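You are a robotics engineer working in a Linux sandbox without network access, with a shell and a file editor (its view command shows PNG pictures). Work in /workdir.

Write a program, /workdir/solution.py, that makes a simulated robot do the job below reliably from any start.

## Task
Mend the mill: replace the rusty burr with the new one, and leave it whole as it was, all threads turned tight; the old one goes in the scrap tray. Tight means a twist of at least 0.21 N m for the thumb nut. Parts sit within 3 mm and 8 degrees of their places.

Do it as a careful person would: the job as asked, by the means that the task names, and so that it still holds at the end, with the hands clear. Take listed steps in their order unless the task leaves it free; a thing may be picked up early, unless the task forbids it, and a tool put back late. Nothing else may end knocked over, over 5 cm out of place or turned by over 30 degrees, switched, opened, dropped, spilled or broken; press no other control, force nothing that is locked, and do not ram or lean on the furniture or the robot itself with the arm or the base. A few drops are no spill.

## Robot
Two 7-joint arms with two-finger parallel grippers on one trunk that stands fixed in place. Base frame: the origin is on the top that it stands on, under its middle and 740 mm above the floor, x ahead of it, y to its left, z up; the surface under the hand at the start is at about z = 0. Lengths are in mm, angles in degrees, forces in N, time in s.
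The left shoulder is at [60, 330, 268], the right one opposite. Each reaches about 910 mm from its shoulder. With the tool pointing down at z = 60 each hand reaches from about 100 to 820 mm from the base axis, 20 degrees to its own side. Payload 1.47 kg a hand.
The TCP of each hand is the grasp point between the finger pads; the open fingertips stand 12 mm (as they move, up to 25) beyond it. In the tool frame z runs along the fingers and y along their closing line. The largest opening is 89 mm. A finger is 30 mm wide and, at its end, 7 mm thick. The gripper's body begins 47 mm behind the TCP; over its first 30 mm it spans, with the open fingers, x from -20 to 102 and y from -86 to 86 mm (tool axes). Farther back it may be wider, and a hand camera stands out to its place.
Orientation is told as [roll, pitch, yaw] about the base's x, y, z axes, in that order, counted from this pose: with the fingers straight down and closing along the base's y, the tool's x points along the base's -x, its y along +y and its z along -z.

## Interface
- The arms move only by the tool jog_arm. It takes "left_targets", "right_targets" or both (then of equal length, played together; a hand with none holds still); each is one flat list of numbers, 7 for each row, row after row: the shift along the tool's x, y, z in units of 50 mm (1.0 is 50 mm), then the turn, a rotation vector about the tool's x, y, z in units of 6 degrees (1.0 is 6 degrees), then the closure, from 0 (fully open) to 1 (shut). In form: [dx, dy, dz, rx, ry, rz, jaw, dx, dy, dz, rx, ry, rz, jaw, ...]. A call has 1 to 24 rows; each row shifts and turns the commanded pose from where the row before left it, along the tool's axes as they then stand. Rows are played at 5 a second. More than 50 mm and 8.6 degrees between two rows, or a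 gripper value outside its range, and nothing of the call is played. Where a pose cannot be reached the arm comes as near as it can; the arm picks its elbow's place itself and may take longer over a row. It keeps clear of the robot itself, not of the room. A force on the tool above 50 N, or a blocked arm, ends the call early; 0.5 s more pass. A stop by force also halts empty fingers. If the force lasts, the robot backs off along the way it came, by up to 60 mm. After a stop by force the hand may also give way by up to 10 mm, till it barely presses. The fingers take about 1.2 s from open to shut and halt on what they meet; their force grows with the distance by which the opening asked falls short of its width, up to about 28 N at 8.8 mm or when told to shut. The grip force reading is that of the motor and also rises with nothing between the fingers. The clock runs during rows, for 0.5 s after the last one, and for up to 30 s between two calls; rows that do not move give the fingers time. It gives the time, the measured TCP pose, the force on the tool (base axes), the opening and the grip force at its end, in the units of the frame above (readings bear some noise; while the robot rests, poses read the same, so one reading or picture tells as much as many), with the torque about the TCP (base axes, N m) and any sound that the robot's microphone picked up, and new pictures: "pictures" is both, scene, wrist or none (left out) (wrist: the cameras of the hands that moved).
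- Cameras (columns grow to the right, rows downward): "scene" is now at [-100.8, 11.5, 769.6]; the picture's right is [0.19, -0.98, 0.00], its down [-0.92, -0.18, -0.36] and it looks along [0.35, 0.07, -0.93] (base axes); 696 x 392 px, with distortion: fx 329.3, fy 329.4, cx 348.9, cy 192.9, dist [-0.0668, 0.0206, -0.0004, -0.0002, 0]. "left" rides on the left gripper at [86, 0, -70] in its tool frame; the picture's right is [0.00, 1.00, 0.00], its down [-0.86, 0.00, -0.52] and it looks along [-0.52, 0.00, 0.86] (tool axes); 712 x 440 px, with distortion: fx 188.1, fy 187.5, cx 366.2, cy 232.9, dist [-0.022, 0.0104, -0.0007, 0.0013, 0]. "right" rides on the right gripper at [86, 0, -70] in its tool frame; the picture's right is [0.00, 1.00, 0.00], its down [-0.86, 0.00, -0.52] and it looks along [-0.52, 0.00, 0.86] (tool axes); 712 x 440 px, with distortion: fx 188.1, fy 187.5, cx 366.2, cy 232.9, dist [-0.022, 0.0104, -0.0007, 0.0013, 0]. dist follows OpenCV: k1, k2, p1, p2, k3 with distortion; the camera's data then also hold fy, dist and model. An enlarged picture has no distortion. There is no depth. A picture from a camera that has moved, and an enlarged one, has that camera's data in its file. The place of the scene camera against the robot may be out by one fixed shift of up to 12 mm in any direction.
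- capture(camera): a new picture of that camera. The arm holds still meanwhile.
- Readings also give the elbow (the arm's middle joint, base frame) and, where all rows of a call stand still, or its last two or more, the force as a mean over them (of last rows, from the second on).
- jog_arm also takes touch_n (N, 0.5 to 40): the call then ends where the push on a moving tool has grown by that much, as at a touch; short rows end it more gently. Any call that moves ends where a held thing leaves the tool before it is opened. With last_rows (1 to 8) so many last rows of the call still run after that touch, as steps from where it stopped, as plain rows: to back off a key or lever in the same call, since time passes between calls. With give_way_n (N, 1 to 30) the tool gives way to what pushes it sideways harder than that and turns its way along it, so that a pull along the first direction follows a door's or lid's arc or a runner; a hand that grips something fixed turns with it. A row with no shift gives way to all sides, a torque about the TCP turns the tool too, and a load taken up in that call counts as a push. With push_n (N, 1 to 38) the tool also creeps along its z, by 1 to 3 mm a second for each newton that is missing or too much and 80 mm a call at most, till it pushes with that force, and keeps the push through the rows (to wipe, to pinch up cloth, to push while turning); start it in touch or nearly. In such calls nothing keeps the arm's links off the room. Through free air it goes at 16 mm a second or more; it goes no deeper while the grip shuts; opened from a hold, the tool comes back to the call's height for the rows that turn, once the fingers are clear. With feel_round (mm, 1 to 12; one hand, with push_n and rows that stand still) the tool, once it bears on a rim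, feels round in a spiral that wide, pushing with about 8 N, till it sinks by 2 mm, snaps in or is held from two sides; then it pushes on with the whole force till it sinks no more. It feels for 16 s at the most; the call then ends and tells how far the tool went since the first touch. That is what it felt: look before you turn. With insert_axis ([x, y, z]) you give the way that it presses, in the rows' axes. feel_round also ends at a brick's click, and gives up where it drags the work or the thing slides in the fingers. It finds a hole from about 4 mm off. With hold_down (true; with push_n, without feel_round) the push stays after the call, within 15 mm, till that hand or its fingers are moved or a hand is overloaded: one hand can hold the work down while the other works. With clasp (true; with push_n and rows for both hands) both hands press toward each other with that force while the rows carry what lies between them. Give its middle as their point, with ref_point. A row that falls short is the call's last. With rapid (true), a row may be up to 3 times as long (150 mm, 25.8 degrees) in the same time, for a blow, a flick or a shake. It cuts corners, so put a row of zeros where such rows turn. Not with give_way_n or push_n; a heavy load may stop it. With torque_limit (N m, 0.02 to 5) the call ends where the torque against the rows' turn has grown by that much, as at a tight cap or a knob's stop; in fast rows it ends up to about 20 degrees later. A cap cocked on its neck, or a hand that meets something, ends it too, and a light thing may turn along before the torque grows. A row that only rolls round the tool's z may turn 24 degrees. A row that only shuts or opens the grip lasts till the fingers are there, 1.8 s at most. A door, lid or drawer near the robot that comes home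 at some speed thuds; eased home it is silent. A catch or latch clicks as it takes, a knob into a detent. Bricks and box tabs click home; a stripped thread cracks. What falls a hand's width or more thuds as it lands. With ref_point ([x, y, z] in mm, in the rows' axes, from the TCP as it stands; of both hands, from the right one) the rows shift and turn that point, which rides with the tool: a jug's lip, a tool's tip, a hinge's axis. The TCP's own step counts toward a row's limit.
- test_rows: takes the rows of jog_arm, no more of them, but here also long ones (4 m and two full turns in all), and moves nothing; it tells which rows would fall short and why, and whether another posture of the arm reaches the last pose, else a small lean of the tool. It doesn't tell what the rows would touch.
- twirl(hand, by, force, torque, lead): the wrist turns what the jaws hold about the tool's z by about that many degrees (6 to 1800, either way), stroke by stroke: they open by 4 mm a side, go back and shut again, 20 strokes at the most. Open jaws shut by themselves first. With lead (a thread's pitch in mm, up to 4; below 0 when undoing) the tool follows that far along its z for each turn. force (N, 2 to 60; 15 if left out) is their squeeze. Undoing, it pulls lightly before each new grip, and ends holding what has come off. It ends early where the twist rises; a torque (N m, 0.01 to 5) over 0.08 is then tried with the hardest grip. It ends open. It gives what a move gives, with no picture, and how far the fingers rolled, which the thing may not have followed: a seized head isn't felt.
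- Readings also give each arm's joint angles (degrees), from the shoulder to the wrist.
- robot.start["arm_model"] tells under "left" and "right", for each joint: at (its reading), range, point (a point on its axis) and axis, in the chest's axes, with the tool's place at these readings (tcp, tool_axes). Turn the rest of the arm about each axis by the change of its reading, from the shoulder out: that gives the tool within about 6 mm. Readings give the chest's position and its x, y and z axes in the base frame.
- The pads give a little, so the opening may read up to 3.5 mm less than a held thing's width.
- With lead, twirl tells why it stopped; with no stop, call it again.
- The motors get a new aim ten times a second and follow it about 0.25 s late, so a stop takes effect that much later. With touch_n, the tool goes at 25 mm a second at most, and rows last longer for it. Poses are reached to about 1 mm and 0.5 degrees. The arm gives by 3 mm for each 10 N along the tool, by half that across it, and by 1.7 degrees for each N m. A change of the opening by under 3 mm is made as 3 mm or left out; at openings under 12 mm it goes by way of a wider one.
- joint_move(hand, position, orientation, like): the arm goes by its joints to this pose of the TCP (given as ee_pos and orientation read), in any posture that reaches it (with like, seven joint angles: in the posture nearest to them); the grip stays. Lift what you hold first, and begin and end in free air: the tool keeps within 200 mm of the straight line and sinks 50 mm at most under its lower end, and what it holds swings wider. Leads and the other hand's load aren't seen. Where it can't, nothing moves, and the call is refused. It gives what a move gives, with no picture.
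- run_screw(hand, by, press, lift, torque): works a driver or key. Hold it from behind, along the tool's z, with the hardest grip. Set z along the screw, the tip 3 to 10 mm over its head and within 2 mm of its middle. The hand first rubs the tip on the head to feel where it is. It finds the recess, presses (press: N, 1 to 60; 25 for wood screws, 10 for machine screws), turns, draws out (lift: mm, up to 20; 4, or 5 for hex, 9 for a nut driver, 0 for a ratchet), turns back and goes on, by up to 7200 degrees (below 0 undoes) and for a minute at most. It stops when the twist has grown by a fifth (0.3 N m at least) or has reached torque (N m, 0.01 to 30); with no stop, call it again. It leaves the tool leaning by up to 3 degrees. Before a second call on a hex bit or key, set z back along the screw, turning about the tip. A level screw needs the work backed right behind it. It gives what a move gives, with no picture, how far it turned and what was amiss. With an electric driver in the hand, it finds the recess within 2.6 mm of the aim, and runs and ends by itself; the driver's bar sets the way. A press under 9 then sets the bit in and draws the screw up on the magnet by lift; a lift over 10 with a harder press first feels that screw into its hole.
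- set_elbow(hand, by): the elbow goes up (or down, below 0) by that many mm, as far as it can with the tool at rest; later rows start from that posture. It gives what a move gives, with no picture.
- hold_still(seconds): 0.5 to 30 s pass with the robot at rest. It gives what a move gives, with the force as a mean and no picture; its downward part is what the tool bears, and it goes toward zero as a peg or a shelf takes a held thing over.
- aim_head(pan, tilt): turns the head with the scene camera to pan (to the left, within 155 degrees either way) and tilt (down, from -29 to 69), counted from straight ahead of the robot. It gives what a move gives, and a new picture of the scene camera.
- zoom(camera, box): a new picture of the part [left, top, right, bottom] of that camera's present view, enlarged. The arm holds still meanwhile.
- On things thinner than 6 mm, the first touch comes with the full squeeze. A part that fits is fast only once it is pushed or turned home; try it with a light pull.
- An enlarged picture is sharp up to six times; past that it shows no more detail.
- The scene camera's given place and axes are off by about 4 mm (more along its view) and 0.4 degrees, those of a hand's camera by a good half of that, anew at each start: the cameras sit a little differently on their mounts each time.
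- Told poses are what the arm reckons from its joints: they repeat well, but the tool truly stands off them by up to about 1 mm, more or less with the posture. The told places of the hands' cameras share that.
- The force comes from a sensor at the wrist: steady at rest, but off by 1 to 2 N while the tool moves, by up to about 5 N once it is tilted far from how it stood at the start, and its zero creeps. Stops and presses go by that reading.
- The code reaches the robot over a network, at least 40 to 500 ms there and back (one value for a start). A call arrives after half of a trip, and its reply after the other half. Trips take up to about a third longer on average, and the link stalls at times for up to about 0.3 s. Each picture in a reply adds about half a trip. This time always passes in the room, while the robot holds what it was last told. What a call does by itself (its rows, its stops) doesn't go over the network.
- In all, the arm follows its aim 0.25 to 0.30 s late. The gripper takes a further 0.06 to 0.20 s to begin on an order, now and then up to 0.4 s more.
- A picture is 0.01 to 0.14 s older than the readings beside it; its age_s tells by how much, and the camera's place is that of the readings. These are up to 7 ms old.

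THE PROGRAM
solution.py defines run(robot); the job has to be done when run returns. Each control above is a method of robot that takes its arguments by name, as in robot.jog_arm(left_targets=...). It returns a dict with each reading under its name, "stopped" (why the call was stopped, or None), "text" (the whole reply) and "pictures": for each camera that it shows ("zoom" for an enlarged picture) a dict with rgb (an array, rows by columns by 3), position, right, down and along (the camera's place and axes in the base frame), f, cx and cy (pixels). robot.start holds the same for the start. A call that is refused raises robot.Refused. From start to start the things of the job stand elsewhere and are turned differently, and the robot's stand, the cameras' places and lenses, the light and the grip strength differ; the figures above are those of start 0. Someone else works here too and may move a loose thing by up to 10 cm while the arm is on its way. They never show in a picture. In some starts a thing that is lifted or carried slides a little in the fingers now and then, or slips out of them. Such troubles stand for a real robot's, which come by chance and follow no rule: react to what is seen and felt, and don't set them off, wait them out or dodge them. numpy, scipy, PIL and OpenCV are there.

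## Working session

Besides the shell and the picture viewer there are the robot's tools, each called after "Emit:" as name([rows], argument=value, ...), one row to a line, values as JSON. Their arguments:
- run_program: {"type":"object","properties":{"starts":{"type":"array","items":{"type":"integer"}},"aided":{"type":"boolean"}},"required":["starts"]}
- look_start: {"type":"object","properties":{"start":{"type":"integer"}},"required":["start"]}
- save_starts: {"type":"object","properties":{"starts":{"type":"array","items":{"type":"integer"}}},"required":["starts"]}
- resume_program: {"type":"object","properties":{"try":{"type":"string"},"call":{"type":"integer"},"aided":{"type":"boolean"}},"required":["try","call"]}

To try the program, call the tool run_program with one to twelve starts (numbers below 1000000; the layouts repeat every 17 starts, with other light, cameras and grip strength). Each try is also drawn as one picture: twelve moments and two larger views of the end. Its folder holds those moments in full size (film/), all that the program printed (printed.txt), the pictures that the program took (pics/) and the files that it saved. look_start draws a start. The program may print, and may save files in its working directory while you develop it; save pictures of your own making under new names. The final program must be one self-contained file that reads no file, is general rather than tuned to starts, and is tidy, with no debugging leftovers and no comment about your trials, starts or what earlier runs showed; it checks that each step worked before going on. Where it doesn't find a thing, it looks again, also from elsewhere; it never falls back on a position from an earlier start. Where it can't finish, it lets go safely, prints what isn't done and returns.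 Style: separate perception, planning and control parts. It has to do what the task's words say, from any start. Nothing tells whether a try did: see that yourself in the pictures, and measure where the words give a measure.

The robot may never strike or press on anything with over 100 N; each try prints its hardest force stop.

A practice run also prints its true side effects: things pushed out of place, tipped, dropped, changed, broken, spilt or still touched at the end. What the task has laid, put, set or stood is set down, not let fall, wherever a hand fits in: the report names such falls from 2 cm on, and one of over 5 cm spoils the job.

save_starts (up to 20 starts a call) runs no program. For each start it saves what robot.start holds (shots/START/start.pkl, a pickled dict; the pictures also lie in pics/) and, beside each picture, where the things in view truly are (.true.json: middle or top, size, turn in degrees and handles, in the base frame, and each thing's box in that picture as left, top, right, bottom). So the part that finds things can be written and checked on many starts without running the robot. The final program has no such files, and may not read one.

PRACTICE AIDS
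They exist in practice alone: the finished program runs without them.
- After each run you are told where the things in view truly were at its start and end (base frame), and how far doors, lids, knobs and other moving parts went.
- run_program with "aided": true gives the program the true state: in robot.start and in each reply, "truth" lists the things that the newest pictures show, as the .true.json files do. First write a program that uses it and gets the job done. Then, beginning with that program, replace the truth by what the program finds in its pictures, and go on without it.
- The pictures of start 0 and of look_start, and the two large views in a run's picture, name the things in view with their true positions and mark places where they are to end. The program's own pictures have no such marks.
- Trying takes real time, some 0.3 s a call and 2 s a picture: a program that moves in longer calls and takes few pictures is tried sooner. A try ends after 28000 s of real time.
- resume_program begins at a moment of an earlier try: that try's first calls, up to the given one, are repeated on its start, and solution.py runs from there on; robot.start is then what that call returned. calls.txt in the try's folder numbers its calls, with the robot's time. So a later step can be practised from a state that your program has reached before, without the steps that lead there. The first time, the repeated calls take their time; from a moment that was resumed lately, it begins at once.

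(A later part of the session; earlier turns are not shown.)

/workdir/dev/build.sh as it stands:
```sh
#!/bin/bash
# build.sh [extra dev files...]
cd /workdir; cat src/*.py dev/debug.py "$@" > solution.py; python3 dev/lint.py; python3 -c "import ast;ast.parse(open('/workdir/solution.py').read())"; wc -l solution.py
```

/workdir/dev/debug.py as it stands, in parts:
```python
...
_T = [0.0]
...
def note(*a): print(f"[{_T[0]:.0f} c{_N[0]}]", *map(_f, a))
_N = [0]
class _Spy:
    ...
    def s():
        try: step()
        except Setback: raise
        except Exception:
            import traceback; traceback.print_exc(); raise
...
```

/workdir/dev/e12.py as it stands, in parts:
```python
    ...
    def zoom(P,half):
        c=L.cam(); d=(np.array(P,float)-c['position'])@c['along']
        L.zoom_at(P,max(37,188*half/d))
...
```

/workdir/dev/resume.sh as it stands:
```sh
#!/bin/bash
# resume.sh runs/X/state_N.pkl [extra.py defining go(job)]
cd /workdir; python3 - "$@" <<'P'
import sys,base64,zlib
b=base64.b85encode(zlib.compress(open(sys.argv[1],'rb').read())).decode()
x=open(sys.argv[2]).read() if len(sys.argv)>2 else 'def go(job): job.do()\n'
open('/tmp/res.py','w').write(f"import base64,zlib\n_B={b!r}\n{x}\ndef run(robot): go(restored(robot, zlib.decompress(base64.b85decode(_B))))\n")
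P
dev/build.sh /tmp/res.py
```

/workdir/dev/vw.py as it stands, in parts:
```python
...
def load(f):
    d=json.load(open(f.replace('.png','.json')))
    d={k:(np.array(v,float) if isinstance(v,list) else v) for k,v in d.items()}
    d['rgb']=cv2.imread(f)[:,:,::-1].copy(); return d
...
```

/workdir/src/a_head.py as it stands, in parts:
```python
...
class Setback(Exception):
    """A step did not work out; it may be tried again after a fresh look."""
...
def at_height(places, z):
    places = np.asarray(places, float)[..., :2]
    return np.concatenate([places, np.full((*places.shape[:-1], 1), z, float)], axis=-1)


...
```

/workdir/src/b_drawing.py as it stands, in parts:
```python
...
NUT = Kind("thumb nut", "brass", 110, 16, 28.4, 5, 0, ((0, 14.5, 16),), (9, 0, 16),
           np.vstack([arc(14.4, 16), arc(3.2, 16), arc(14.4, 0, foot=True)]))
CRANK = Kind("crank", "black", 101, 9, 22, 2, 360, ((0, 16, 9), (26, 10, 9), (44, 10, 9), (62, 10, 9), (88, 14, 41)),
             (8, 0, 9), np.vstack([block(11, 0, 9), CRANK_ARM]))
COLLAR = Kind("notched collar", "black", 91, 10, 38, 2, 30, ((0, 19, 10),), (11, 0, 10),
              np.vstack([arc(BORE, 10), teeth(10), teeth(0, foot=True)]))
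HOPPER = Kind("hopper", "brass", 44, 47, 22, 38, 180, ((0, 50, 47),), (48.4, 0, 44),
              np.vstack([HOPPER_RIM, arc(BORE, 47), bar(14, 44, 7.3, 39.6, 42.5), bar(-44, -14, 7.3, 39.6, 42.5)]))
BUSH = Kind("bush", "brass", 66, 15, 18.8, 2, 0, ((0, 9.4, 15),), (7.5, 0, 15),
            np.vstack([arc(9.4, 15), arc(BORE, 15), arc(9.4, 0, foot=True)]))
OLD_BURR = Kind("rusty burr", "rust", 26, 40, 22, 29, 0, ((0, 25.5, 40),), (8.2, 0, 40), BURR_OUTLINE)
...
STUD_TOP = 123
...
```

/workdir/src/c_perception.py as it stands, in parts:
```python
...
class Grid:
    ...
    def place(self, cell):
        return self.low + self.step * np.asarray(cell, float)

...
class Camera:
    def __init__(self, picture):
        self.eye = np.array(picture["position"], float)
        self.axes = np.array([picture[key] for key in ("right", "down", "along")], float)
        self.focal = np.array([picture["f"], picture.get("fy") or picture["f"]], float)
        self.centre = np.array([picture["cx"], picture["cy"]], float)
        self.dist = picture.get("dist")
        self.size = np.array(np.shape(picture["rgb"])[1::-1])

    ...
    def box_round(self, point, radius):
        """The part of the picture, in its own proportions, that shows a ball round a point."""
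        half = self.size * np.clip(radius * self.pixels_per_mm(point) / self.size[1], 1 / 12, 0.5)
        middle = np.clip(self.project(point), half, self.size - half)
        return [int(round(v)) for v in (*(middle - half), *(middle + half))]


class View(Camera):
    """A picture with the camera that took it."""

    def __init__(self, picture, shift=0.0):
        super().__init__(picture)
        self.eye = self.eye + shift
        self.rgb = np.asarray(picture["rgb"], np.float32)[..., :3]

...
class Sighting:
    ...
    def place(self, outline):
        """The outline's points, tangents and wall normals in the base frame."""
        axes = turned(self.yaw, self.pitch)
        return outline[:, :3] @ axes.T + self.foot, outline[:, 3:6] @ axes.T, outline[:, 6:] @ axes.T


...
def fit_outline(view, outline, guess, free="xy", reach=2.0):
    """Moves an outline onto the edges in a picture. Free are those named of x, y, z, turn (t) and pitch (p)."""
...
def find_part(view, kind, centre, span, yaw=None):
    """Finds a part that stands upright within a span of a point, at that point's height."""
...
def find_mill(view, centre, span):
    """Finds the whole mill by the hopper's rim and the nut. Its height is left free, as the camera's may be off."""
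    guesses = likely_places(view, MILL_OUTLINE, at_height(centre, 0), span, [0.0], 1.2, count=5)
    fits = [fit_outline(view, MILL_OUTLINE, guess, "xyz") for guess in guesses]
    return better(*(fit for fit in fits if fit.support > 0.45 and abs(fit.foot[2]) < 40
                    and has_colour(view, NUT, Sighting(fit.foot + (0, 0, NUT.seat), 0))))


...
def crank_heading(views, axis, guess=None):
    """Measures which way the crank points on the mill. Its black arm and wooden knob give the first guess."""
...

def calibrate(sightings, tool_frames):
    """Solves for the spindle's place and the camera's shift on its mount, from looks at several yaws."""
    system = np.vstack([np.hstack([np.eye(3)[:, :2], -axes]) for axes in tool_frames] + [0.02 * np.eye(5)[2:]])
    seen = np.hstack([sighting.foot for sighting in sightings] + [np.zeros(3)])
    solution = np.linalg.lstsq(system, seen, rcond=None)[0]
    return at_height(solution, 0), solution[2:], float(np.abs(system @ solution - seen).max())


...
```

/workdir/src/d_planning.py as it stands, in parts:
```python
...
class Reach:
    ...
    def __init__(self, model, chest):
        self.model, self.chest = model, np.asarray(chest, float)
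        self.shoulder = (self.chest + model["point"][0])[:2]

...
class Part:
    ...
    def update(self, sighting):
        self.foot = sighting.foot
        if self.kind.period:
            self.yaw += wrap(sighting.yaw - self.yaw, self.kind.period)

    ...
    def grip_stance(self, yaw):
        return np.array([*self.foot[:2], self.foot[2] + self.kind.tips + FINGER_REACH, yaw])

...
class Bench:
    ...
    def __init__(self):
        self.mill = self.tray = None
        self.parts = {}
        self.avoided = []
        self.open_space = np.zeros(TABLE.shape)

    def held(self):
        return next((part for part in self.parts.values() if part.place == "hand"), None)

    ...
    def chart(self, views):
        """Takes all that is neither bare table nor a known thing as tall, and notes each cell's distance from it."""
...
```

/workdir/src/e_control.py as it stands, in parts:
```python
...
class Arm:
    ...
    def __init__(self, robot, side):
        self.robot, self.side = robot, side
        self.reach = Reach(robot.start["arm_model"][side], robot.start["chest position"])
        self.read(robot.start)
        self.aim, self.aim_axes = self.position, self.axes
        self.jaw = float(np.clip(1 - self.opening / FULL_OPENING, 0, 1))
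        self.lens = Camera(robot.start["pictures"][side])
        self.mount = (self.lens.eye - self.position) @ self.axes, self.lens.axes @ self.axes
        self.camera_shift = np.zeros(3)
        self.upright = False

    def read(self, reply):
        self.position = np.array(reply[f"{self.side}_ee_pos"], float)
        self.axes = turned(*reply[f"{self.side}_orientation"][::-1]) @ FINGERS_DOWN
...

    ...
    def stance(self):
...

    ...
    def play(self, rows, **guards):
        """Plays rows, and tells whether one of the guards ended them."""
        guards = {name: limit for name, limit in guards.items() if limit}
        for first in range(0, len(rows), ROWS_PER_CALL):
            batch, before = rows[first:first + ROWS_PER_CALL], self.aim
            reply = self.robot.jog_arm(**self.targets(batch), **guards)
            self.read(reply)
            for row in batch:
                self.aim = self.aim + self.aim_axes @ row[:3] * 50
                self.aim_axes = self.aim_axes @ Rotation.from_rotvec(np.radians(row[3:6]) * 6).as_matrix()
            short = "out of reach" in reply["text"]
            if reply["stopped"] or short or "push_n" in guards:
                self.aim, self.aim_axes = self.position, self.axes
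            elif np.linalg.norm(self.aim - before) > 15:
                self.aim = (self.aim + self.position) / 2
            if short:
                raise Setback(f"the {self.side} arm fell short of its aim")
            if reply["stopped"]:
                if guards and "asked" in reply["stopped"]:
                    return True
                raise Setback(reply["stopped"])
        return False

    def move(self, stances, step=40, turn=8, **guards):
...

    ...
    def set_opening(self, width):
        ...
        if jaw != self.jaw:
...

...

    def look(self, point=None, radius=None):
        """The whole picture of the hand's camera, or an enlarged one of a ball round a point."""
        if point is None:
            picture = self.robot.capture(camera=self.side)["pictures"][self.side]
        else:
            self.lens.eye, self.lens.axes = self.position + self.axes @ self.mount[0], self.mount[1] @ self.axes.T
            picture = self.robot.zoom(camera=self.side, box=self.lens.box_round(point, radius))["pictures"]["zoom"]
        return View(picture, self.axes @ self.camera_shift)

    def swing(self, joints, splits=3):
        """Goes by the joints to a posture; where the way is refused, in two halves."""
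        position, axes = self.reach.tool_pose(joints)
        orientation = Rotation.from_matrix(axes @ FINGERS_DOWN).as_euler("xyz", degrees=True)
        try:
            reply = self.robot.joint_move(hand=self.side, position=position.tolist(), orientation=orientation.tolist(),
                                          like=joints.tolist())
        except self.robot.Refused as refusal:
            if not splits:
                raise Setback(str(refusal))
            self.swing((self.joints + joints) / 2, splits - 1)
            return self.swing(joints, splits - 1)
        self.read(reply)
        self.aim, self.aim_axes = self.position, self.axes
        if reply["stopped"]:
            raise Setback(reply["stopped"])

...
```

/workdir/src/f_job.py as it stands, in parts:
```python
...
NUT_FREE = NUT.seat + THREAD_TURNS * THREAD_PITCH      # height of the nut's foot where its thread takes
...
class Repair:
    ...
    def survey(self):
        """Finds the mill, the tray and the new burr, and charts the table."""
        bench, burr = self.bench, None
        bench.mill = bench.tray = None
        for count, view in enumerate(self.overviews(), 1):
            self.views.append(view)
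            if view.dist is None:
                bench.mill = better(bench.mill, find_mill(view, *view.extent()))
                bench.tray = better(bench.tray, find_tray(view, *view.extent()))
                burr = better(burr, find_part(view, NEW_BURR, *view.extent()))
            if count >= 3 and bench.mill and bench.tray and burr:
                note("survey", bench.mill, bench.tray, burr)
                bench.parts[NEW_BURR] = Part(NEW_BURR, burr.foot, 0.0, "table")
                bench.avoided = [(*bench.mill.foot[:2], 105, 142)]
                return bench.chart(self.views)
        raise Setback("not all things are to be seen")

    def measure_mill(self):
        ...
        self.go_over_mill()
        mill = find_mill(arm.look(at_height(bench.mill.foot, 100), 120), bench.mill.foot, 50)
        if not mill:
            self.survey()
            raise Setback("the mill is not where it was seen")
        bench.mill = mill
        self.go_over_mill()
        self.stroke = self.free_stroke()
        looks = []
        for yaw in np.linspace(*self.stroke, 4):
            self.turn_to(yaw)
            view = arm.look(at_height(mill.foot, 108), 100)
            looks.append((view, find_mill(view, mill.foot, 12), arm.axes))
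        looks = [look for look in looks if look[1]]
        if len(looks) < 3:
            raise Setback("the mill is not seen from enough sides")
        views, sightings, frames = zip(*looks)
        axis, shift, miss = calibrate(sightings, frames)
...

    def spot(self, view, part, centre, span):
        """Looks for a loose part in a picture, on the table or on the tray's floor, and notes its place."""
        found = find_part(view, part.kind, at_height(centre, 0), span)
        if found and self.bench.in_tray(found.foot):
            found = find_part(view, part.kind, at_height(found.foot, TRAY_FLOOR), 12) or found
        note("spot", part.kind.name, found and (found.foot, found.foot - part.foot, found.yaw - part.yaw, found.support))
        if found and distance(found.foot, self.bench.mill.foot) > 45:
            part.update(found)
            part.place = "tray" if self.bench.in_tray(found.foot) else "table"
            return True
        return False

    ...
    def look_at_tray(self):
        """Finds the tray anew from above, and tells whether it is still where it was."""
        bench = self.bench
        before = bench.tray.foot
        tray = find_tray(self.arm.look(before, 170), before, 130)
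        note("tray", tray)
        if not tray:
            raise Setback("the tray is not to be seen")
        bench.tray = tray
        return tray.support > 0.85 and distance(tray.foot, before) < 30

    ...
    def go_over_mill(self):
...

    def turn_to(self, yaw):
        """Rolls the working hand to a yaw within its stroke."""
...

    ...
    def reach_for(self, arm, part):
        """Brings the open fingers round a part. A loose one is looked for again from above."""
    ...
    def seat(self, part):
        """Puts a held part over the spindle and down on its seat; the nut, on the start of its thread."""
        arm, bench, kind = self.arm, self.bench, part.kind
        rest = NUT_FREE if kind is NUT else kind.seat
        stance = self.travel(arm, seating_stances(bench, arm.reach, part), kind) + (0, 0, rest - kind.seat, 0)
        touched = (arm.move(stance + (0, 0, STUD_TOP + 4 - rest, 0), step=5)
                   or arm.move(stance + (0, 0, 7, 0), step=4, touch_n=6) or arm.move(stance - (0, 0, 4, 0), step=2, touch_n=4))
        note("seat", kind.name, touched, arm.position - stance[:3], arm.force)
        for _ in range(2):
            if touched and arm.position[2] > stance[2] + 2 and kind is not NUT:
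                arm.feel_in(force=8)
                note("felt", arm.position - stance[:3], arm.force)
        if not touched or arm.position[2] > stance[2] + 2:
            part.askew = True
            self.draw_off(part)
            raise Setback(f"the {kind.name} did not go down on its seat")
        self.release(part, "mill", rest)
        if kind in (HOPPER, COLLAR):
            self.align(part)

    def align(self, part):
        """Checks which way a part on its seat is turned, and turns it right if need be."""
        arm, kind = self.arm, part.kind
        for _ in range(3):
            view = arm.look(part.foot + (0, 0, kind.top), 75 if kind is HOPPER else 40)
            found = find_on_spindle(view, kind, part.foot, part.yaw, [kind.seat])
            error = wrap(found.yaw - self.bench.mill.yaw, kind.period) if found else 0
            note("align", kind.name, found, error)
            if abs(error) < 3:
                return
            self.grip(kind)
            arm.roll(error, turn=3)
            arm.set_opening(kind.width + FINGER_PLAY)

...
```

Emit:
resume_program(try="028_start7", call=28)

```text
start 7: the program ran to its end; ended at 108 s after 76 calls; force stops 0; side effects: chakki nut is still touched; picture: runs/029_start7/film.png
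truly, at the start (base frame, mm): new burr middle [222.0, -23.0, 20.0], turned -86.0 degrees; brass bush middle [262.0, -200.0, 74.0], turned -90.0 degrees; brass hopper middle [262.0, -200.0, 68.0], turned -90.0 degrees; notched collar middle [262.0, -200.0, 96.0], turned -90.0 degrees; mill crank middle [262.0, -245.0, 121.0], turned -90.0 degrees; thumb nut middle [262.0, -200.0, 118.0], turned -90.0 degrees; rusty burr middle [262.0, -200.0, 46.0], turned -90.0 degrees; scrap tray top [159.0, 150.0, 4.0], turned -92.0 degrees; leaflet middle [561.0, -136.0, 133.0], turned -108.0 degrees
truly, at the end (base frame, mm): new burr middle [222.0, -23.0, 20.0], turned -86.0 degrees; brass bush middle [262.0, -200.0, 74.0], turned -90.0 degrees; brass hopper middle [262.0, -200.0, 68.0], turned -90.0 degrees; notched collar middle [262.0, -200.0, 96.0], turned -90.0 degrees; mill crank middle [262.0, -245.0, 121.0], turned -90.0 degrees; thumb nut middle [262.0, -200.0, 118.0], turned -90.0 degrees; rusty burr middle [262.0, -200.0, 46.0], turned -90.0 degrees; scrap tray top [159.0, 150.0, 4.0], turned -92.0 degrees; leaflet middle [561.0, -136.0, 133.0], turned -108.0 degrees; scrap tray middle [159.0, 150.0, 13.0], turned -92.0 degrees
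[45 c40] -272.20 (0.20 -0.10) before [-0.5   0.77] after [0.71 1.03] F [0.1 2.5] 28.80 cam [-0.33  0.74] [-0.31  0.91]
[52 c48] -242.20 (0.20 0.00) before [0.69 0.55] after [0.65 0.42] F [ 0.11 -1.07] 28.80 cam [-0.4   0.71] [-0.39  0.68]
[60 c56] -212.20 (0.10 0.00) before [0.74 0.29] after [ 0.59 -0.32] F [ 0.04 -2.75] 28.80 cam [-0.36  0.24] [-0.41  0.17]
[68 c64] -182.20 (0.00 0.10) before [0.33 0.29] after [ 0.28 -1.01] F [-0.55 -3.98] 28.80 cam None [0.17 0.01]
[75 c72] -152.20 (0.10 0.10) before [0.39 0.11] after [ 0.33 -0.83] F [-0.44 -4.53] 28.80 cam [ 0.32 -0.05] [0.12 0.15]
[84 c80] -122.20 (0.00 0.20) before [-0.96  0.95] after [-0.74 -0.38] F [ 0.19 -4.74] 28.80 cam [-0.75  0.26] [-0.64  0.27]
[92 c88] -92.20 (0.20 -0.30) before [-0.57  0.31] after [-0.68  0.01] F [ 0.  -2.5] 28.80 cam [-0.8  0.2] [-0.56  0.03]
[99 c96] -62.20 (-0.30 -0.10) before [-0.14 -0.39] after [-0.18 -0.75] F [-0.62 -0.32] 28.80 cam [-0.29 -0.55] [-0.33 -0.73]
[108 c104] -32.20 (-0.20 -0.10) before [-0.29 -0.38] after [-0.3  -0.02] F [0.16 2.14] 28.80 cam [-0.1  -0.18] [-0.05 -0.21]
```

```bash
cd /workdir; cat > dev/g2.py <<'E'
def go(job):
    arm, nut, ax = job.worker, job.bench.parts[NUT], job.bench.mill.foot
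    job.reach_for(arm, nut)
    def rel(tag):
        r = job.robot.hold_still(seconds=0.6); arm.read(r)
        v = arm.look(at_height(ax, 120), 40); s = fit_outline(v, NUT.outline, nut, "xy") if False else fit_outline(v, NUT.outline, Sighting(nut.foot, 0), "xy")
        T = lambda x: (arm.axes.T @ x)
        note(tag, r[arm.side + "_orientation"], "pos", T(arm.position - ax)[:2], "F", T(arm.force), "eye", T(v.eye - arm.position), "nut-tcp", T(s.foot - arm.position), s.support, arm.opening)
    for yaw in (job.stroke[0], job.stroke[0] + 120):
        arm.set_opening(38); job.turn_to(yaw); arm.move(nut.grip_stance(arm.yaw)); rel("open")
        arm.set_opening(0); rel("shut")
        for dy in (2, -4, 2):
            arm.play([[0, dy / 50, 0, 0, 0, 0, 1]]); rel(f"dy {dy}")
E
dev/resume.sh runs/028_start7/state_28.pkl dev/g2.py >/dev/null
```

```text
(no output)
```

Emit:
resume_program(try="028_start7", call=28)

```text
start 7: the program ran to its end; ended at 67 s after 38 calls; force stops 0; side effects: chakki nut is still touched; picture: runs/030_start7/film.png
truly, at the start (base frame, mm): new burr middle [222.0, -23.0, 20.0], turned -86.0 degrees; brass bush middle [262.0, -200.0, 74.0], turned -90.0 degrees; brass hopper middle [262.0, -200.0, 68.0], turned -90.0 degrees; notched collar middle [262.0, -200.0, 96.0], turned -90.0 degrees; mill crank middle [262.0, -245.0, 121.0], turned -90.0 degrees; thumb nut middle [262.0, -200.0, 118.0], turned -90.0 degrees; rusty burr middle [262.0, -200.0, 46.0], turned -90.0 degrees; scrap tray top [159.0, 150.0, 4.0], turned -92.0 degrees; leaflet middle [561.0, -136.0, 133.0], turned -108.0 degrees
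truly, at the end (base frame, mm): new burr middle [222.0, -23.0, 20.0], turned -86.0 degrees; brass bush middle [262.0, -200.0, 74.0], turned -90.0 degrees; brass hopper middle [262.0, -200.0, 68.0], turned -90.0 degrees; notched collar middle [262.0, -200.0, 96.0], turned -90.0 degrees; mill crank middle [262.0, -245.0, 121.0], turned -90.0 degrees; thumb nut middle [262.0, -200.0, 118.0], turned -90.0 degrees; rusty burr middle [262.0, -200.0, 46.0], turned -90.0 degrees; scrap tray top [159.0, 150.0, 4.0], turned -92.0 degrees; leaflet middle [561.0, -136.0, 133.0], turned -108.0 degrees; scrap tray middle [159.0, 150.0, 13.0], turned -92.0 degrees
[42 c37] open (0.10 0.00 87.90) pos [0.23 0.07] F [ 0.1  0.1 -0.2] eye [ 87.4    0.77 -72.38] nut-tcp [-0.65  0.78 30.4 ] 0.79 37.60
[45 c40] shut (0.20 0.00 87.90) pos [0.25 0.81] F [-0.3   2.71 -0.49] eye [ 87.48   0.39 -72.18] nut-tcp [-0.36 -0.13 30.3 ] 0.70 28.80
[47 c43] dy 2 (0.20 0.00 87.90) pos [0.26 0.91] F [ 0.09 -2.91 -0.11] eye [ 87.58   0.38 -72.18] nut-tcp [-0.41 -0.24 30.3 ] 0.71 28.80
[49 c46] dy -4 (0.40 0.00 87.90) pos [0.25 1.2 ] F [-0.41 10.75 -3.43] eye [ 87.37   0.54 -72.18] nut-tcp [-0.5  0.  30.3] 0.69 28.80
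[52 c49] dy 2 (0.30 0.00 87.90) pos [0.25 1.06] F [ 0.59  5.19 -2.47] eye [ 87.28   0.52 -72.18] nut-tcp [-0.6  -0.02 30.3 ] 0.73 28.80
[57 c54] open (0.10 0.10 -152.20) pos [0.73 0.55] F [-0.09 -0.05 -0.1 ] eye [ 86.8    0.95 -72.13] nut-tcp [-0.71 -0.51 30.7 ] 0.74 38.00
[60 c57] shut (0.00 0.10 -152.20) pos [ 0.84 -0.77] F [-0.49 -4.22 -0.3 ] eye [ 86.85   0.96 -72.23] nut-tcp [-0.7   0.74 30.8 ] 0.74 28.80
[62 c60] dy 2 (-0.10 0.20 -152.20) pos [ 1.04 -0.93] F [  1.12 -12.41  -0.07] eye [ 86.88   0.79 -72.18] nut-tcp [-0.75  0.59 30.8 ] 0.72 28.80
[64 c63] dy -4 (0.00 0.10 -152.20) pos [ 0.75 -0.82] F [0.96 5.25 0.  ] eye [ 86.89   0.87 -72.33] nut-tcp [-0.59  0.69 30.8 ] 0.74 28.80
[67 c66] dy 2 (0.00 0.10 -152.20) pos [ 0.84 -0.77] F [ 1.19 -3.11 -0.2 ] eye [ 86.76   0.92 -72.33] nut-tcp [-0.72  0.63 30.8 ] 0.78 28.80
```

```bash
cd /workdir; ls runs/030_start7/pics | head -8; python3 - <<'E'
import json,glob,numpy as np
np.set_printoptions(precision=4,suppress=True,linewidth=200)
fs=sorted(glob.glob('runs/028_start7/pics/*.json'))
for f in fs[:12]:
    d=json.load(open(f)); print(f.split('/')[-1],{k:(v if not isinstance(v,list) else np.round(v,4).tolist()) for k,v in d.items()})
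E
```

```text
035_zoom.json
035_zoom.png
046_zoom.json
046_zoom.png
049_zoom.json
049_zoom.png
053_zoom.json
053_zoom.png
000_left.json {'position': [408.4, 4.0, 415.3], 'right': [0.0014, 1.0, -0.0014], 'down': [0.8551, -0.0005, 0.5185], 'along': [0.5185, -0.002, -0.8551], 'f': 188.1, 'cx': 366.2, 'cy': 232.9, 'fy': 187.5, 'dist': [-0.022, 0.0104, -0.0007, 0.0013, 0.0], 'model': 'radial', 'age_s': 0.038}
000_right.json {'position': [367.6, -485.5, 451.2], 'right': [0.0023, 1.0, -0.003], 'down': [0.8539, -0.0004, 0.5204], 'along': [0.5204, -0.0038, -0.8539], 'f': 188.1, 'cx': 366.2, 'cy': 232.9, 'fy': 187.5, 'dist': [-0.022, 0.0104, -0.0007, 0.0013, 0.0], 'model': 'radial', 'age_s': 0.02}
000_scene.json {'position': [-100.2, -17.9, 771.1], 'right': [-0.2873, -0.9578, 0.0], 'down': [-0.8856, 0.2657, -0.381], 'along': [0.3649, -0.1095, -0.9246], 'f': 252.7, 'cx': 348.9, 'cy': 192.9, 'fy': 252.8, 'dist': [-0.0668, 0.0206, -0.0004, -0.0002, 0.0], 'model': 'radial', 'age_s': 0.038}
008_scene.json {'position': [-99.4, 0.1, 769.8], 'right': [0.0015, -1.0, 0.0], 'down': [-0.9324, -0.0014, -0.3614], 'along': [0.3614, 0.0005, -0.9324], 'f': 252.7, 'cx': 348.9, 'cy': 192.9, 'fy': 252.8, 'dist': [-0.0668, 0.0206, -0.0004, -0.0002, 0.0], 'model': 'radial', 'age_s': 0.025}
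009_zoom.json {'position': [-99.4, 0.1, 769.8], 'right': [0.0016, -1.0, 0.0], 'down': [-0.9324, -0.0015, -0.3614], 'along': [0.3614, 0.0006, -0.9324], 'f': 844.9, 'cx': 588.6, 'cy': 271.9, 'age_s': 0.028}
010_zoom.json {'position': [-99.4, 0.1, 769.8], 'right': [0.0016, -1.0, 0.0], 'down': [-0.9324, -0.0015, -0.3614], 'along': [0.3614, 0.0006, -0.9324], 'f': 852.4, 'cx': 104.1, 'cy': 270.9, 'age_s': 0.04}
012_right.json {'position': [360.1, -139.8, 459.9], 'right': [0.5376, -0.8432, 0.0004], 'down': [-0.7224, -0.4604, 0.5159], 'along': [-0.4349, -0.2777, -0.8567], 'f': 188.1, 'cx': 366.2, 'cy': 232.9, 'fy': 187.5, 'dist': [-0.022, 0.0104, -0.0007, 0.0013, 0.0], 'model': 'radial', 'age_s': 0.016}
018_zoom.json {'position': [333.2, -155.8, 249.7], 'right': [0.5371, -0.8435, 0.0048], 'down': [-0.7233, -0.4575, 0.5172], 'along': [-0.434, -0.2813, -0.8558], 'f': 312.5, 'cx': 356.2, 'cy': 228.8, 'age_s': 0.038}
025_zoom.json {'position': [258.4, -286.7, 249.6], 'right': [-0.9992, 0.0409, 0.0004], 'down': [0.0352, 0.8562, 0.5156], 'along': [0.0208, 0.5152, -0.8569], 'f': 359.3, 'cx': 355.8, 'cy': 220.5, 'age_s': 0.031}
027_zoom.json {'position': [345.3, -219.4, 249.8], 'right': [-0.2109, -0.9775, 0.0006], 'down': [-0.8368, 0.1808, 0.5168], 'along': [-0.5054, 0.1086, -0.856], 'f': 359.8, 'cx': 355.8, 'cy': 221.4, 'age_s': 0.04}
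029_zoom.json {'position': [293.7, -122.0, 249.8], 'right': [0.9266, -0.3762, 0.0011], 'down': [-0.3226, -0.7929, 0.517], 'along': [-0.1936, -0.4794, -0.856], 'f': 359.8, 'cx': 355.8, 'cy': 221.4, 'age_s': 0.03}
031_zoom.json {'position': [188.7, -155.4, 250.3], 'right': [0.5285, 0.8489, 0.0018], 'down': [0.7245, -0.4521, 0.5204], 'along': [0.4426, -0.2736, -0.854], 'f': 361.6, 'cx': 355.9, 'cy': 222.4, 'age_s': 0.036}
```

```bash
cd /workdir; cat > dev/g3.py <<'E'
def go(job):
    arm, nut, ax = job.worker, job.bench.parts[NUT], job.bench.mill.foot
    job.go_over_mill()
    def both(point, radius):
        p = arm.position.copy(); a = arm.axes.copy()
        arm.read(job.robot.hold_still(seconds=0.5)); creep = np.linalg.norm(arm.position - p), np.degrees(np.abs(arm.axes - a).max())
        v = arm.look(point, radius); w = object.__new__(View); w.__dict__.update(v.__dict__)
        w.eye = arm.position + arm.axes @ (arm.mount[0] + arm.camera_shift); w.axes = arm.mount[1] @ arm.axes.T
        return v, w, creep
    S = [[], []]; F = []
    for yaw in np.linspace(*job.stroke, 5):
        job.turn_to(yaw); v, w, creep = both(at_height(ax, 108), 100)
        s = [find_mill(x, ax, 12) for x in (v, w)]
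        note(yaw, creep, "eye diff", w.eye - v.eye, "rot", np.degrees(Rotation.from_matrix(w.axes.T @ v.axes).as_rotvec()), [x and x.foot - ax for x in s])
        if all(s): F.append(arm.axes); [S[k].append(s[k]) for k in (0, 1)]
    for k in (0, 1): a, sh, m = calibrate(S[k], F); note("far", k, a - ax, sh, m)
    job.reach_for(arm, nut)
    S = [[], []]; F = []; A = []; B = []
    for yaw in np.linspace(*job.stroke, 5):
        arm.set_opening(38); job.turn_to(yaw); arm.move(nut.grip_stance(arm.yaw)); arm.set_opening(0)
        v, w, creep = both(at_height(ax, 120), 40)
        s = [fit_outline(x, NUT.outline, Sighting(nut.foot, 0), "xy") for x in (v, w)]
        note(yaw, creep, [(arm.axes.T @ (x.foot - arm.position))[:2] for x in s], s[0].support, "touch", (arm.axes.T @ (arm.position - ax))[1])
        F.append(arm.axes); [S[k].append(Sighting(at_height(s[k].foot, 0), 0)) for k in (0, 1)]
        A.append([*arm.axes[:2, 1], 1]); B.append((arm.axes.T @ (arm.position - ax + arm.axes[:, 2] * 22))[1] )
    for k in (0, 1): a, sh, m = calibrate(S[k], F); note("near", k, a - ax, sh, m)
    x = np.linalg.lstsq(np.array(A), np.array(B), rcond=None)[0]; note("touch", x, np.array(A) @ x - B)
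    arm.set_opening(40)
E
dev/resume.sh runs/028_start7/state_28.pkl dev/g3.py >/dev/null
```

```text
(no output)
```

Emit:
resume_program(try="028_start7", call=28)

```text
start 7: the program ran to its end; ended at 89 s after 52 calls; force stops 0; side effects: none; picture: runs/031_start7/film.png
truly, at the start (base frame, mm): new burr middle [222.0, -23.0, 20.0], turned -86.0 degrees; brass bush middle [262.0, -200.0, 74.0], turned -90.0 degrees; brass hopper middle [262.0, -200.0, 68.0], turned -90.0 degrees; notched collar middle [262.0, -200.0, 96.0], turned -90.0 degrees; mill crank middle [262.0, -245.0, 121.0], turned -90.0 degrees; thumb nut middle [262.0, -200.0, 118.0], turned -90.0 degrees; rusty burr middle [262.0, -200.0, 46.0], turned -90.0 degrees; scrap tray top [159.0, 150.0, 4.0], turned -92.0 degrees; leaflet middle [561.0, -136.0, 133.0], turned -108.0 degrees
truly, at the end (base frame, mm): new burr middle [222.0, -23.0, 20.0], turned -86.0 degrees; brass bush middle [262.0, -200.0, 74.0], turned -90.0 degrees; brass hopper middle [262.0, -200.0, 68.0], turned -90.0 degrees; notched collar middle [262.0, -200.0, 96.0], turned -90.0 degrees; mill crank middle [262.0, -245.0, 121.0], turned -90.0 degrees; thumb nut middle [262.0, -200.0, 118.0], turned -90.0 degrees; rusty burr middle [262.0, -200.0, 46.0], turned -90.0 degrees; scrap tray top [159.0, 150.0, 4.0], turned -92.0 degrees; leaflet middle [561.0, -136.0, 133.0], turned -108.0 degrees; scrap tray middle [159.0, 150.0, 13.0], turned -92.0 degrees
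[37 c33] -272.20 (0.10 0.30) eye diff [0.49 0.71 0.19] rot [0.1  0.04 0.06] ([0.01 0.08 0.  ] [0.29 1.06 0.37])
[40 c36] -212.20 (0.10 0.17) eye diff [-0.03  1.29  0.45] rot [0.16 0.04 0.06] ([ 0.03  0.08 -0.23] [-0.12  1.72  0.45])
[43 c39] -152.20 (0.10 0.09) eye diff [-0.55  1.    0.45] rot [ 0.11  0.16 -0.01] ([-0.14  0.3  -0.15] [-1.12  1.61  0.47])
[45 c42] -92.20 (0.00 0.30) eye diff [-0.61  0.41  0.4 ] rot [ 0.05  0.17 -0.02] ([-0.35  0.24  0.02] [-1.47  0.8   0.34])
[48 c45] -32.20 (0.65 0.20) eye diff [-0.78  0.18  0.2 ] rot [-0.01  0.1   0.02] ([ 0.06 -0.01  0.14] [-0.96  0.16  0.18])
[48 c45] far 0 [-0.07  0.11  0.  ] [-0.02  0.12 -0.04] 0.21
[48 c45] far 1 [-0.57  0.92  0.  ] [0.12 0.88 0.36] 0.18
[62 c55] -272.20 (0.00 0.00) ([-0.    0.05] [-0.91 -0.42]) 0.78 touch 0.46
[68 c61] -212.20 (0.00 0.00) ([0.36 0.56] [-1.11 -0.46]) 0.78 touch -0.40
[75 c67] -152.20 (0.00 0.00) ([-0.72  0.79] [-0.98 -0.47]) 0.74 touch -0.31
[81 c73] -92.20 (0.00 0.00) ([-0.03  0.51] [ 0.32 -0.5 ]) 0.79 touch -0.05
[88 c79] -32.20 (0.00 0.00) ([ 0.4  -0.15] [ 0.59 -0.47]) 0.72 touch 0.47
[88 c79] near 0 [-0.2   0.14  0.  ] [ 0.14 -0.2  -0.  ] 0.35
[88 c79] near 1 [-0.54  0.81  0.  ] [0.56 0.47 0.  ] 0.16
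[88 c79] touch [-0.17  0.56  0.15] [-0.12  0.17 -0.11 -0.    0.06]
```

```bash
cd /workdir; dev/resume.sh runs/028_start5/state_28.pkl dev/g3.py >/dev/null
```

```text
(no output)
```

Emit:
resume_program(try="028_start5", call=28)

```text
start 5: the program ran to its end; ended at 91 s after 52 calls; force stops 0; side effects: none; picture: runs/032_start5/film.png
truly, at the start (base frame, mm): new burr middle [215.0, -94.0, 20.0], turned 111.0 degrees; brass bush middle [212.0, -250.0, 74.0], turned -90.0 degrees; brass hopper middle [212.0, -250.0, 68.0], turned -90.0 degrees; notched collar middle [212.0, -250.0, 96.0], turned -90.0 degrees; mill crank middle [212.0, -295.0, 121.0], turned -90.0 degrees; thumb nut middle [212.0, -250.0, 118.0], turned -90.0 degrees; rusty burr middle [212.0, -250.0, 46.0], turned -90.0 degrees; scrap tray top [115.0, 166.0, 4.0], turned -3.0 degrees; leaflet middle [504.0, -85.0, 133.0], turned -94.0 degrees; scrap tray middle [115.0, 166.0, 13.0], turned -3.0 degrees
truly, at the end (base frame, mm): new burr middle [215.0, -94.0, 20.0], turned 111.0 degrees; brass bush middle [212.0, -250.0, 74.0], turned -90.0 degrees; brass hopper middle [212.0, -250.0, 68.0], turned -90.0 degrees; notched collar middle [212.0, -250.0, 96.0], turned -90.0 degrees; mill crank middle [212.0, -295.0, 121.0], turned -90.0 degrees; thumb nut middle [212.0, -250.0, 118.0], turned -90.0 degrees; rusty burr middle [212.0, -250.0, 46.0], turned -90.0 degrees; scrap tray top [115.0, 166.0, 4.0], turned -3.0 degrees; leaflet middle [504.0, -85.0, 133.0], turned -94.0 degrees; scrap tray middle [115.0, 166.0, 13.0], turned -3.0 degrees
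[38 c33] -277.07 (0.10 0.10) eye diff [ 0.89 -1.01  0.2 ] rot [-0.02 -0.19  0.04] ([-0.11  0.06 -0.14] [ 1.25 -1.01  0.08])
[40 c36] -217.07 (0.14 0.24) eye diff [ 1.53 -0.58  0.15] rot [ 0.11 -0.16  0.04] ([ 0.11 -0.04  0.05] [ 2.06 -0.34  0.06])
[43 c39] -157.07 (0.14 0.09) eye diff [1.6  0.27 0.25] rot [ 0.14 -0.06  0.06] ([0.15 0.19 0.12] [1.94 0.74 0.18])
[46 c42] -97.07 (0.52 0.40) eye diff [1.09 0.89 0.  ] rot [ 0.13  0.03 -0.01] ([ 0.14 -0.18  0.43] [1.13 1.06 0.22])
[49 c45] -37.07 (0.14 0.32) eye diff [0.21 0.43 0.25] rot [ 0.02  0.   -0.02] ([0.06 0.07 0.17] [0.24 0.52 0.4 ])
[49 c45] far 0 [0.07 0.03 0.  ] [-0.01 -0.04  0.13] 0.30
[49 c45] far 1 [1.16 0.07 0.  ] [-1.    0.22  0.19] 0.21
[63 c55] -277.07 (0.00 0.00) ([0.2  1.02] [0.4 0. ]) 0.62 touch -1.61
[70 c61] -217.07 (0.00 0.00) ([0.47 1.  ] [ 1.9  -0.06]) 0.68 touch -1.10
[76 c67] -157.07 (0.00 0.00) ([0.21 0.06] [ 2.18 -0.02]) 0.72 touch -0.11
[82 c73] -97.07 (0.00 0.00) ([-0.28 -0.93] [ 0.97 -0.13]) 0.68 touch 1.33
[89 c79] -37.07 (0.10 0.22) ([-0.26 -0.53] [-0.18 -0.13]) 0.66 touch 1.36
[89 c79] near 0 [ 0.05 -0.1   0.  ] [-0.13 -0.15  0.  ] 0.18
[89 c79] near 1 [1.06 0.21 0.  ] [-0.9   0.06  0.  ] 0.24
[89 c79] touch [ 1.47  0.53 -0.04] [ 0.17 -0.25  0.15  0.02 -0.1 ]
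```

```bash
cd /workdir
python3 - <<'E'
p='/workdir/src/e_control.py'; s=open(p).read()
a=s.index('    def look(self, point'); b=s.index('    def swing(')
s=s[:a]+'''    def look(self, point=None, radius=None):
        """The whole picture of the hand's camera, or an enlarged one of a ball round a point.

        The camera's place is reckoned from the tool's, so that what it sees is true to the fingers.
        """
        self.read(self.robot.hold_still(seconds=0.5))
        lens = self.lens
        lens.eye, lens.axes = self.position + self.axes @ self.lens_offset, self.lens_turn @ self.axes.T
        if point is None:
            view = View(self.robot.capture(camera=self.side)["pictures"][self.side])
        else:
            view = View(self.robot.zoom(camera=self.side, box=lens.box_round(point, radius))["pictures"]["zoom"])
        view.eye, view.axes = lens.eye, lens.axes
        return view

'''+s[b:]
s=s.replace('''        self.mount = (self.lens.eye - self.position) @ self.axes, self.lens.axes @ self.axes
        self.camera_shift = np.zeros(3)
''','''        self.lens_offset, self.lens_turn = (self.lens.eye - self.position) @ self.axes, self.lens.axes @ self.axes
''')
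s=s.replace('''                if guards and "asked" in reply["stopped"]:
''','''                if "asked" in reply["stopped"] or ("feel_round" in guards and "left the tool" not in reply["stopped"]):
''')
open(p,'w').write(s)
p='/workdir/src/c_perception.py'; s=open(p).read()
s=s.replace('''    def __init__(self, picture, shift=0.0):
        super().__init__(picture)
        self.eye = self.eye + shift
''','''    def __init__(self, picture):
        super().__init__(picture)
''')
a=s.index('def calibrate('); b=s.index('@cache')
s=s[:a]+'''def calibrate(places, tool_frames):
    """Solves for the spindle's place and the camera's shift on its mount, from where it was seen at several yaws."""
    system = np.vstack([np.hstack([np.eye(3)[:, :2], -axes]) for axes in tool_frames] + [0.02 * np.eye(5)[2:]])
    seen = np.hstack([*places, np.zeros(3)])
    solution = np.linalg.lstsq(system, seen, rcond=None)[0]
    return at_height(solution, 0), solution[2:], float(np.abs(system @ solution - seen).max())


'''+s[b:]
open(p,'w').write(s)
p='/workdir/src/f_job.py'; s=open(p).read()
a=s.index('        looks = []\n'); b=s.index('    def spot(self')
s=s[:a]+'''        views = self.sight_spindle(100, 0, lambda view: find_mill(view, mill.foot, 12))
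        heading = crank_heading(views, mill.foot)
        if heading is None:
            raise Setback("the crank is not to be seen")
        mill.yaw, bench.avoided = heading, []
        bench.build_mill()
        bench.chart(self.views)
        self.reach_for(arm, bench.parts[NUT])
        self.sight_spindle(45, NUT.seat, lambda view: find_part(view, NUT, at_height(mill.foot, NUT.seat), 6))
        bench.build_mill()

    def sight_spindle(self, radius, height, find):
        """Looks from all over the stroke at a thing on the spindle, and corrects the spindle's and the camera's place."""
        arm, mill, looks = self.worker, self.bench.mill, []
        for yaw in np.linspace(*self.stroke, 5):
            self.turn_to(yaw)
            view = arm.look(at_height(mill.foot, 112), radius)
            found = find(view)
            if found:
                looks.append((view, found.foot - (0, 0, height), arm.axes))
        if len(looks) < 3:
            raise Setback("the mill is not seen from enough sides")
        views, places, frames = zip(*looks)
        axis, shift, miss = calibrate(places, frames)
        note("mill", arm.side, axis, shift, miss, len(looks), self.stroke)
        if miss > 0.8:
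            raise Setback("the looks at the mill do not agree")
        mill.foot, arm.lens_offset = axis, arm.lens_offset + shift
        for view, axes in zip(views, frames):
            view.eye = view.eye + axes @ shift
        return views

'''+s[b:]
s=s.replace('''        touched = (arm.move(stance + (0, 0, STUD_TOP + 4 - rest, 0), step=5)
                   or arm.move(stance + (0, 0, 7, 0), step=4, touch_n=6) or arm.move(stance - (0, 0, 4, 0), step=2, touch_n=4))
''','''        arm.move(stance + (0, 0, STUD_TOP + 3 - rest, 0), step=3)
        note("over", kind.name, (arm.position - stance[:3])[:2])
        touched = arm.move(stance + (0, 0, 7, 0), step=4, touch_n=8) or arm.move(stance - (0, 0, 4, 0), step=2, touch_n=6)
''')
s=s.replace("if touched and arm.position[2] > stance[2] + 2 and kind is not NUT:","if touched and arm.position[2] > stance[2] + 1.5:")
s=s.replace('''note("align", kind.name, found, error)''','''note("align", kind.name, found and (found.foot[2], found.support), error)''')
s=s.replace('''note("tray", tray)''','''note("tray", tray and (tray.foot, tray.support))''').replace('''note("survey", bench.mill, bench.tray, burr)''','''note("survey", count, bench.mill.foot, bench.tray.foot, burr.foot)''')
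open(p,'w').write(s)
p='/workdir/src/d_planning.py'; s=open(p).read()
s=s.replace('''    def held(self):''','''    def build_mill(self):
        for kind in (OLD_BURR, BUSH, HOPPER, COLLAR, CRANK, NUT):
            self.parts[kind] = Part(kind, at_height(self.mill.foot, kind.seat), self.mill.yaw, "mill")

    def held(self):''')
open(p,'w').write(s)
E
cat >> dev/debug.py <<'E'
def true(job, name):
    r = job.robot._r.capture(camera="scene") if False else job.robot.capture(camera=job.arm.side)
    t = r.get("truth") or []
    t = t.get("things", t) if isinstance(t, dict) else t
    return next((x for x in t if x.get("name") == name), None)
E
cat > dev/h_nut.py <<'E'
_tw = Repair.twist_nut
def tw(self, start, angle, **k):
    if angle > 0 and self.bench.parts[NUT].foot[2] == NUT_FREE: t = true(self, "thumb nut"); note("   TRUE nut0", t and (t["centre"], t["yaw"]))
    r = _tw(self, start, angle, **k)
    if angle > 0: t = true(self, "thumb nut"); note("   TRUE nut", t and (t["centre"], t["yaw"]))
    return r
Repair.twist_nut = tw
E
cat >> dev/debug.py <<'E'
import builtins as _b
_LOG = []
def note(*a): _LOG.append(f"[{_T[0]:.0f} c{_N[0]}] " + " ".join(map(_f, a))); open("log.txt", "a").write(_LOG[-1] + "\n")
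def print(*a, **k): note("PRINT", *a); _b.print(*[str(x)[:110] for x in a])
E
dev/build.sh dev/h_nut.py | grep -v "unused local"
```

```text
unused top: ['restored']
unused methods: []
1477 solution.py
```

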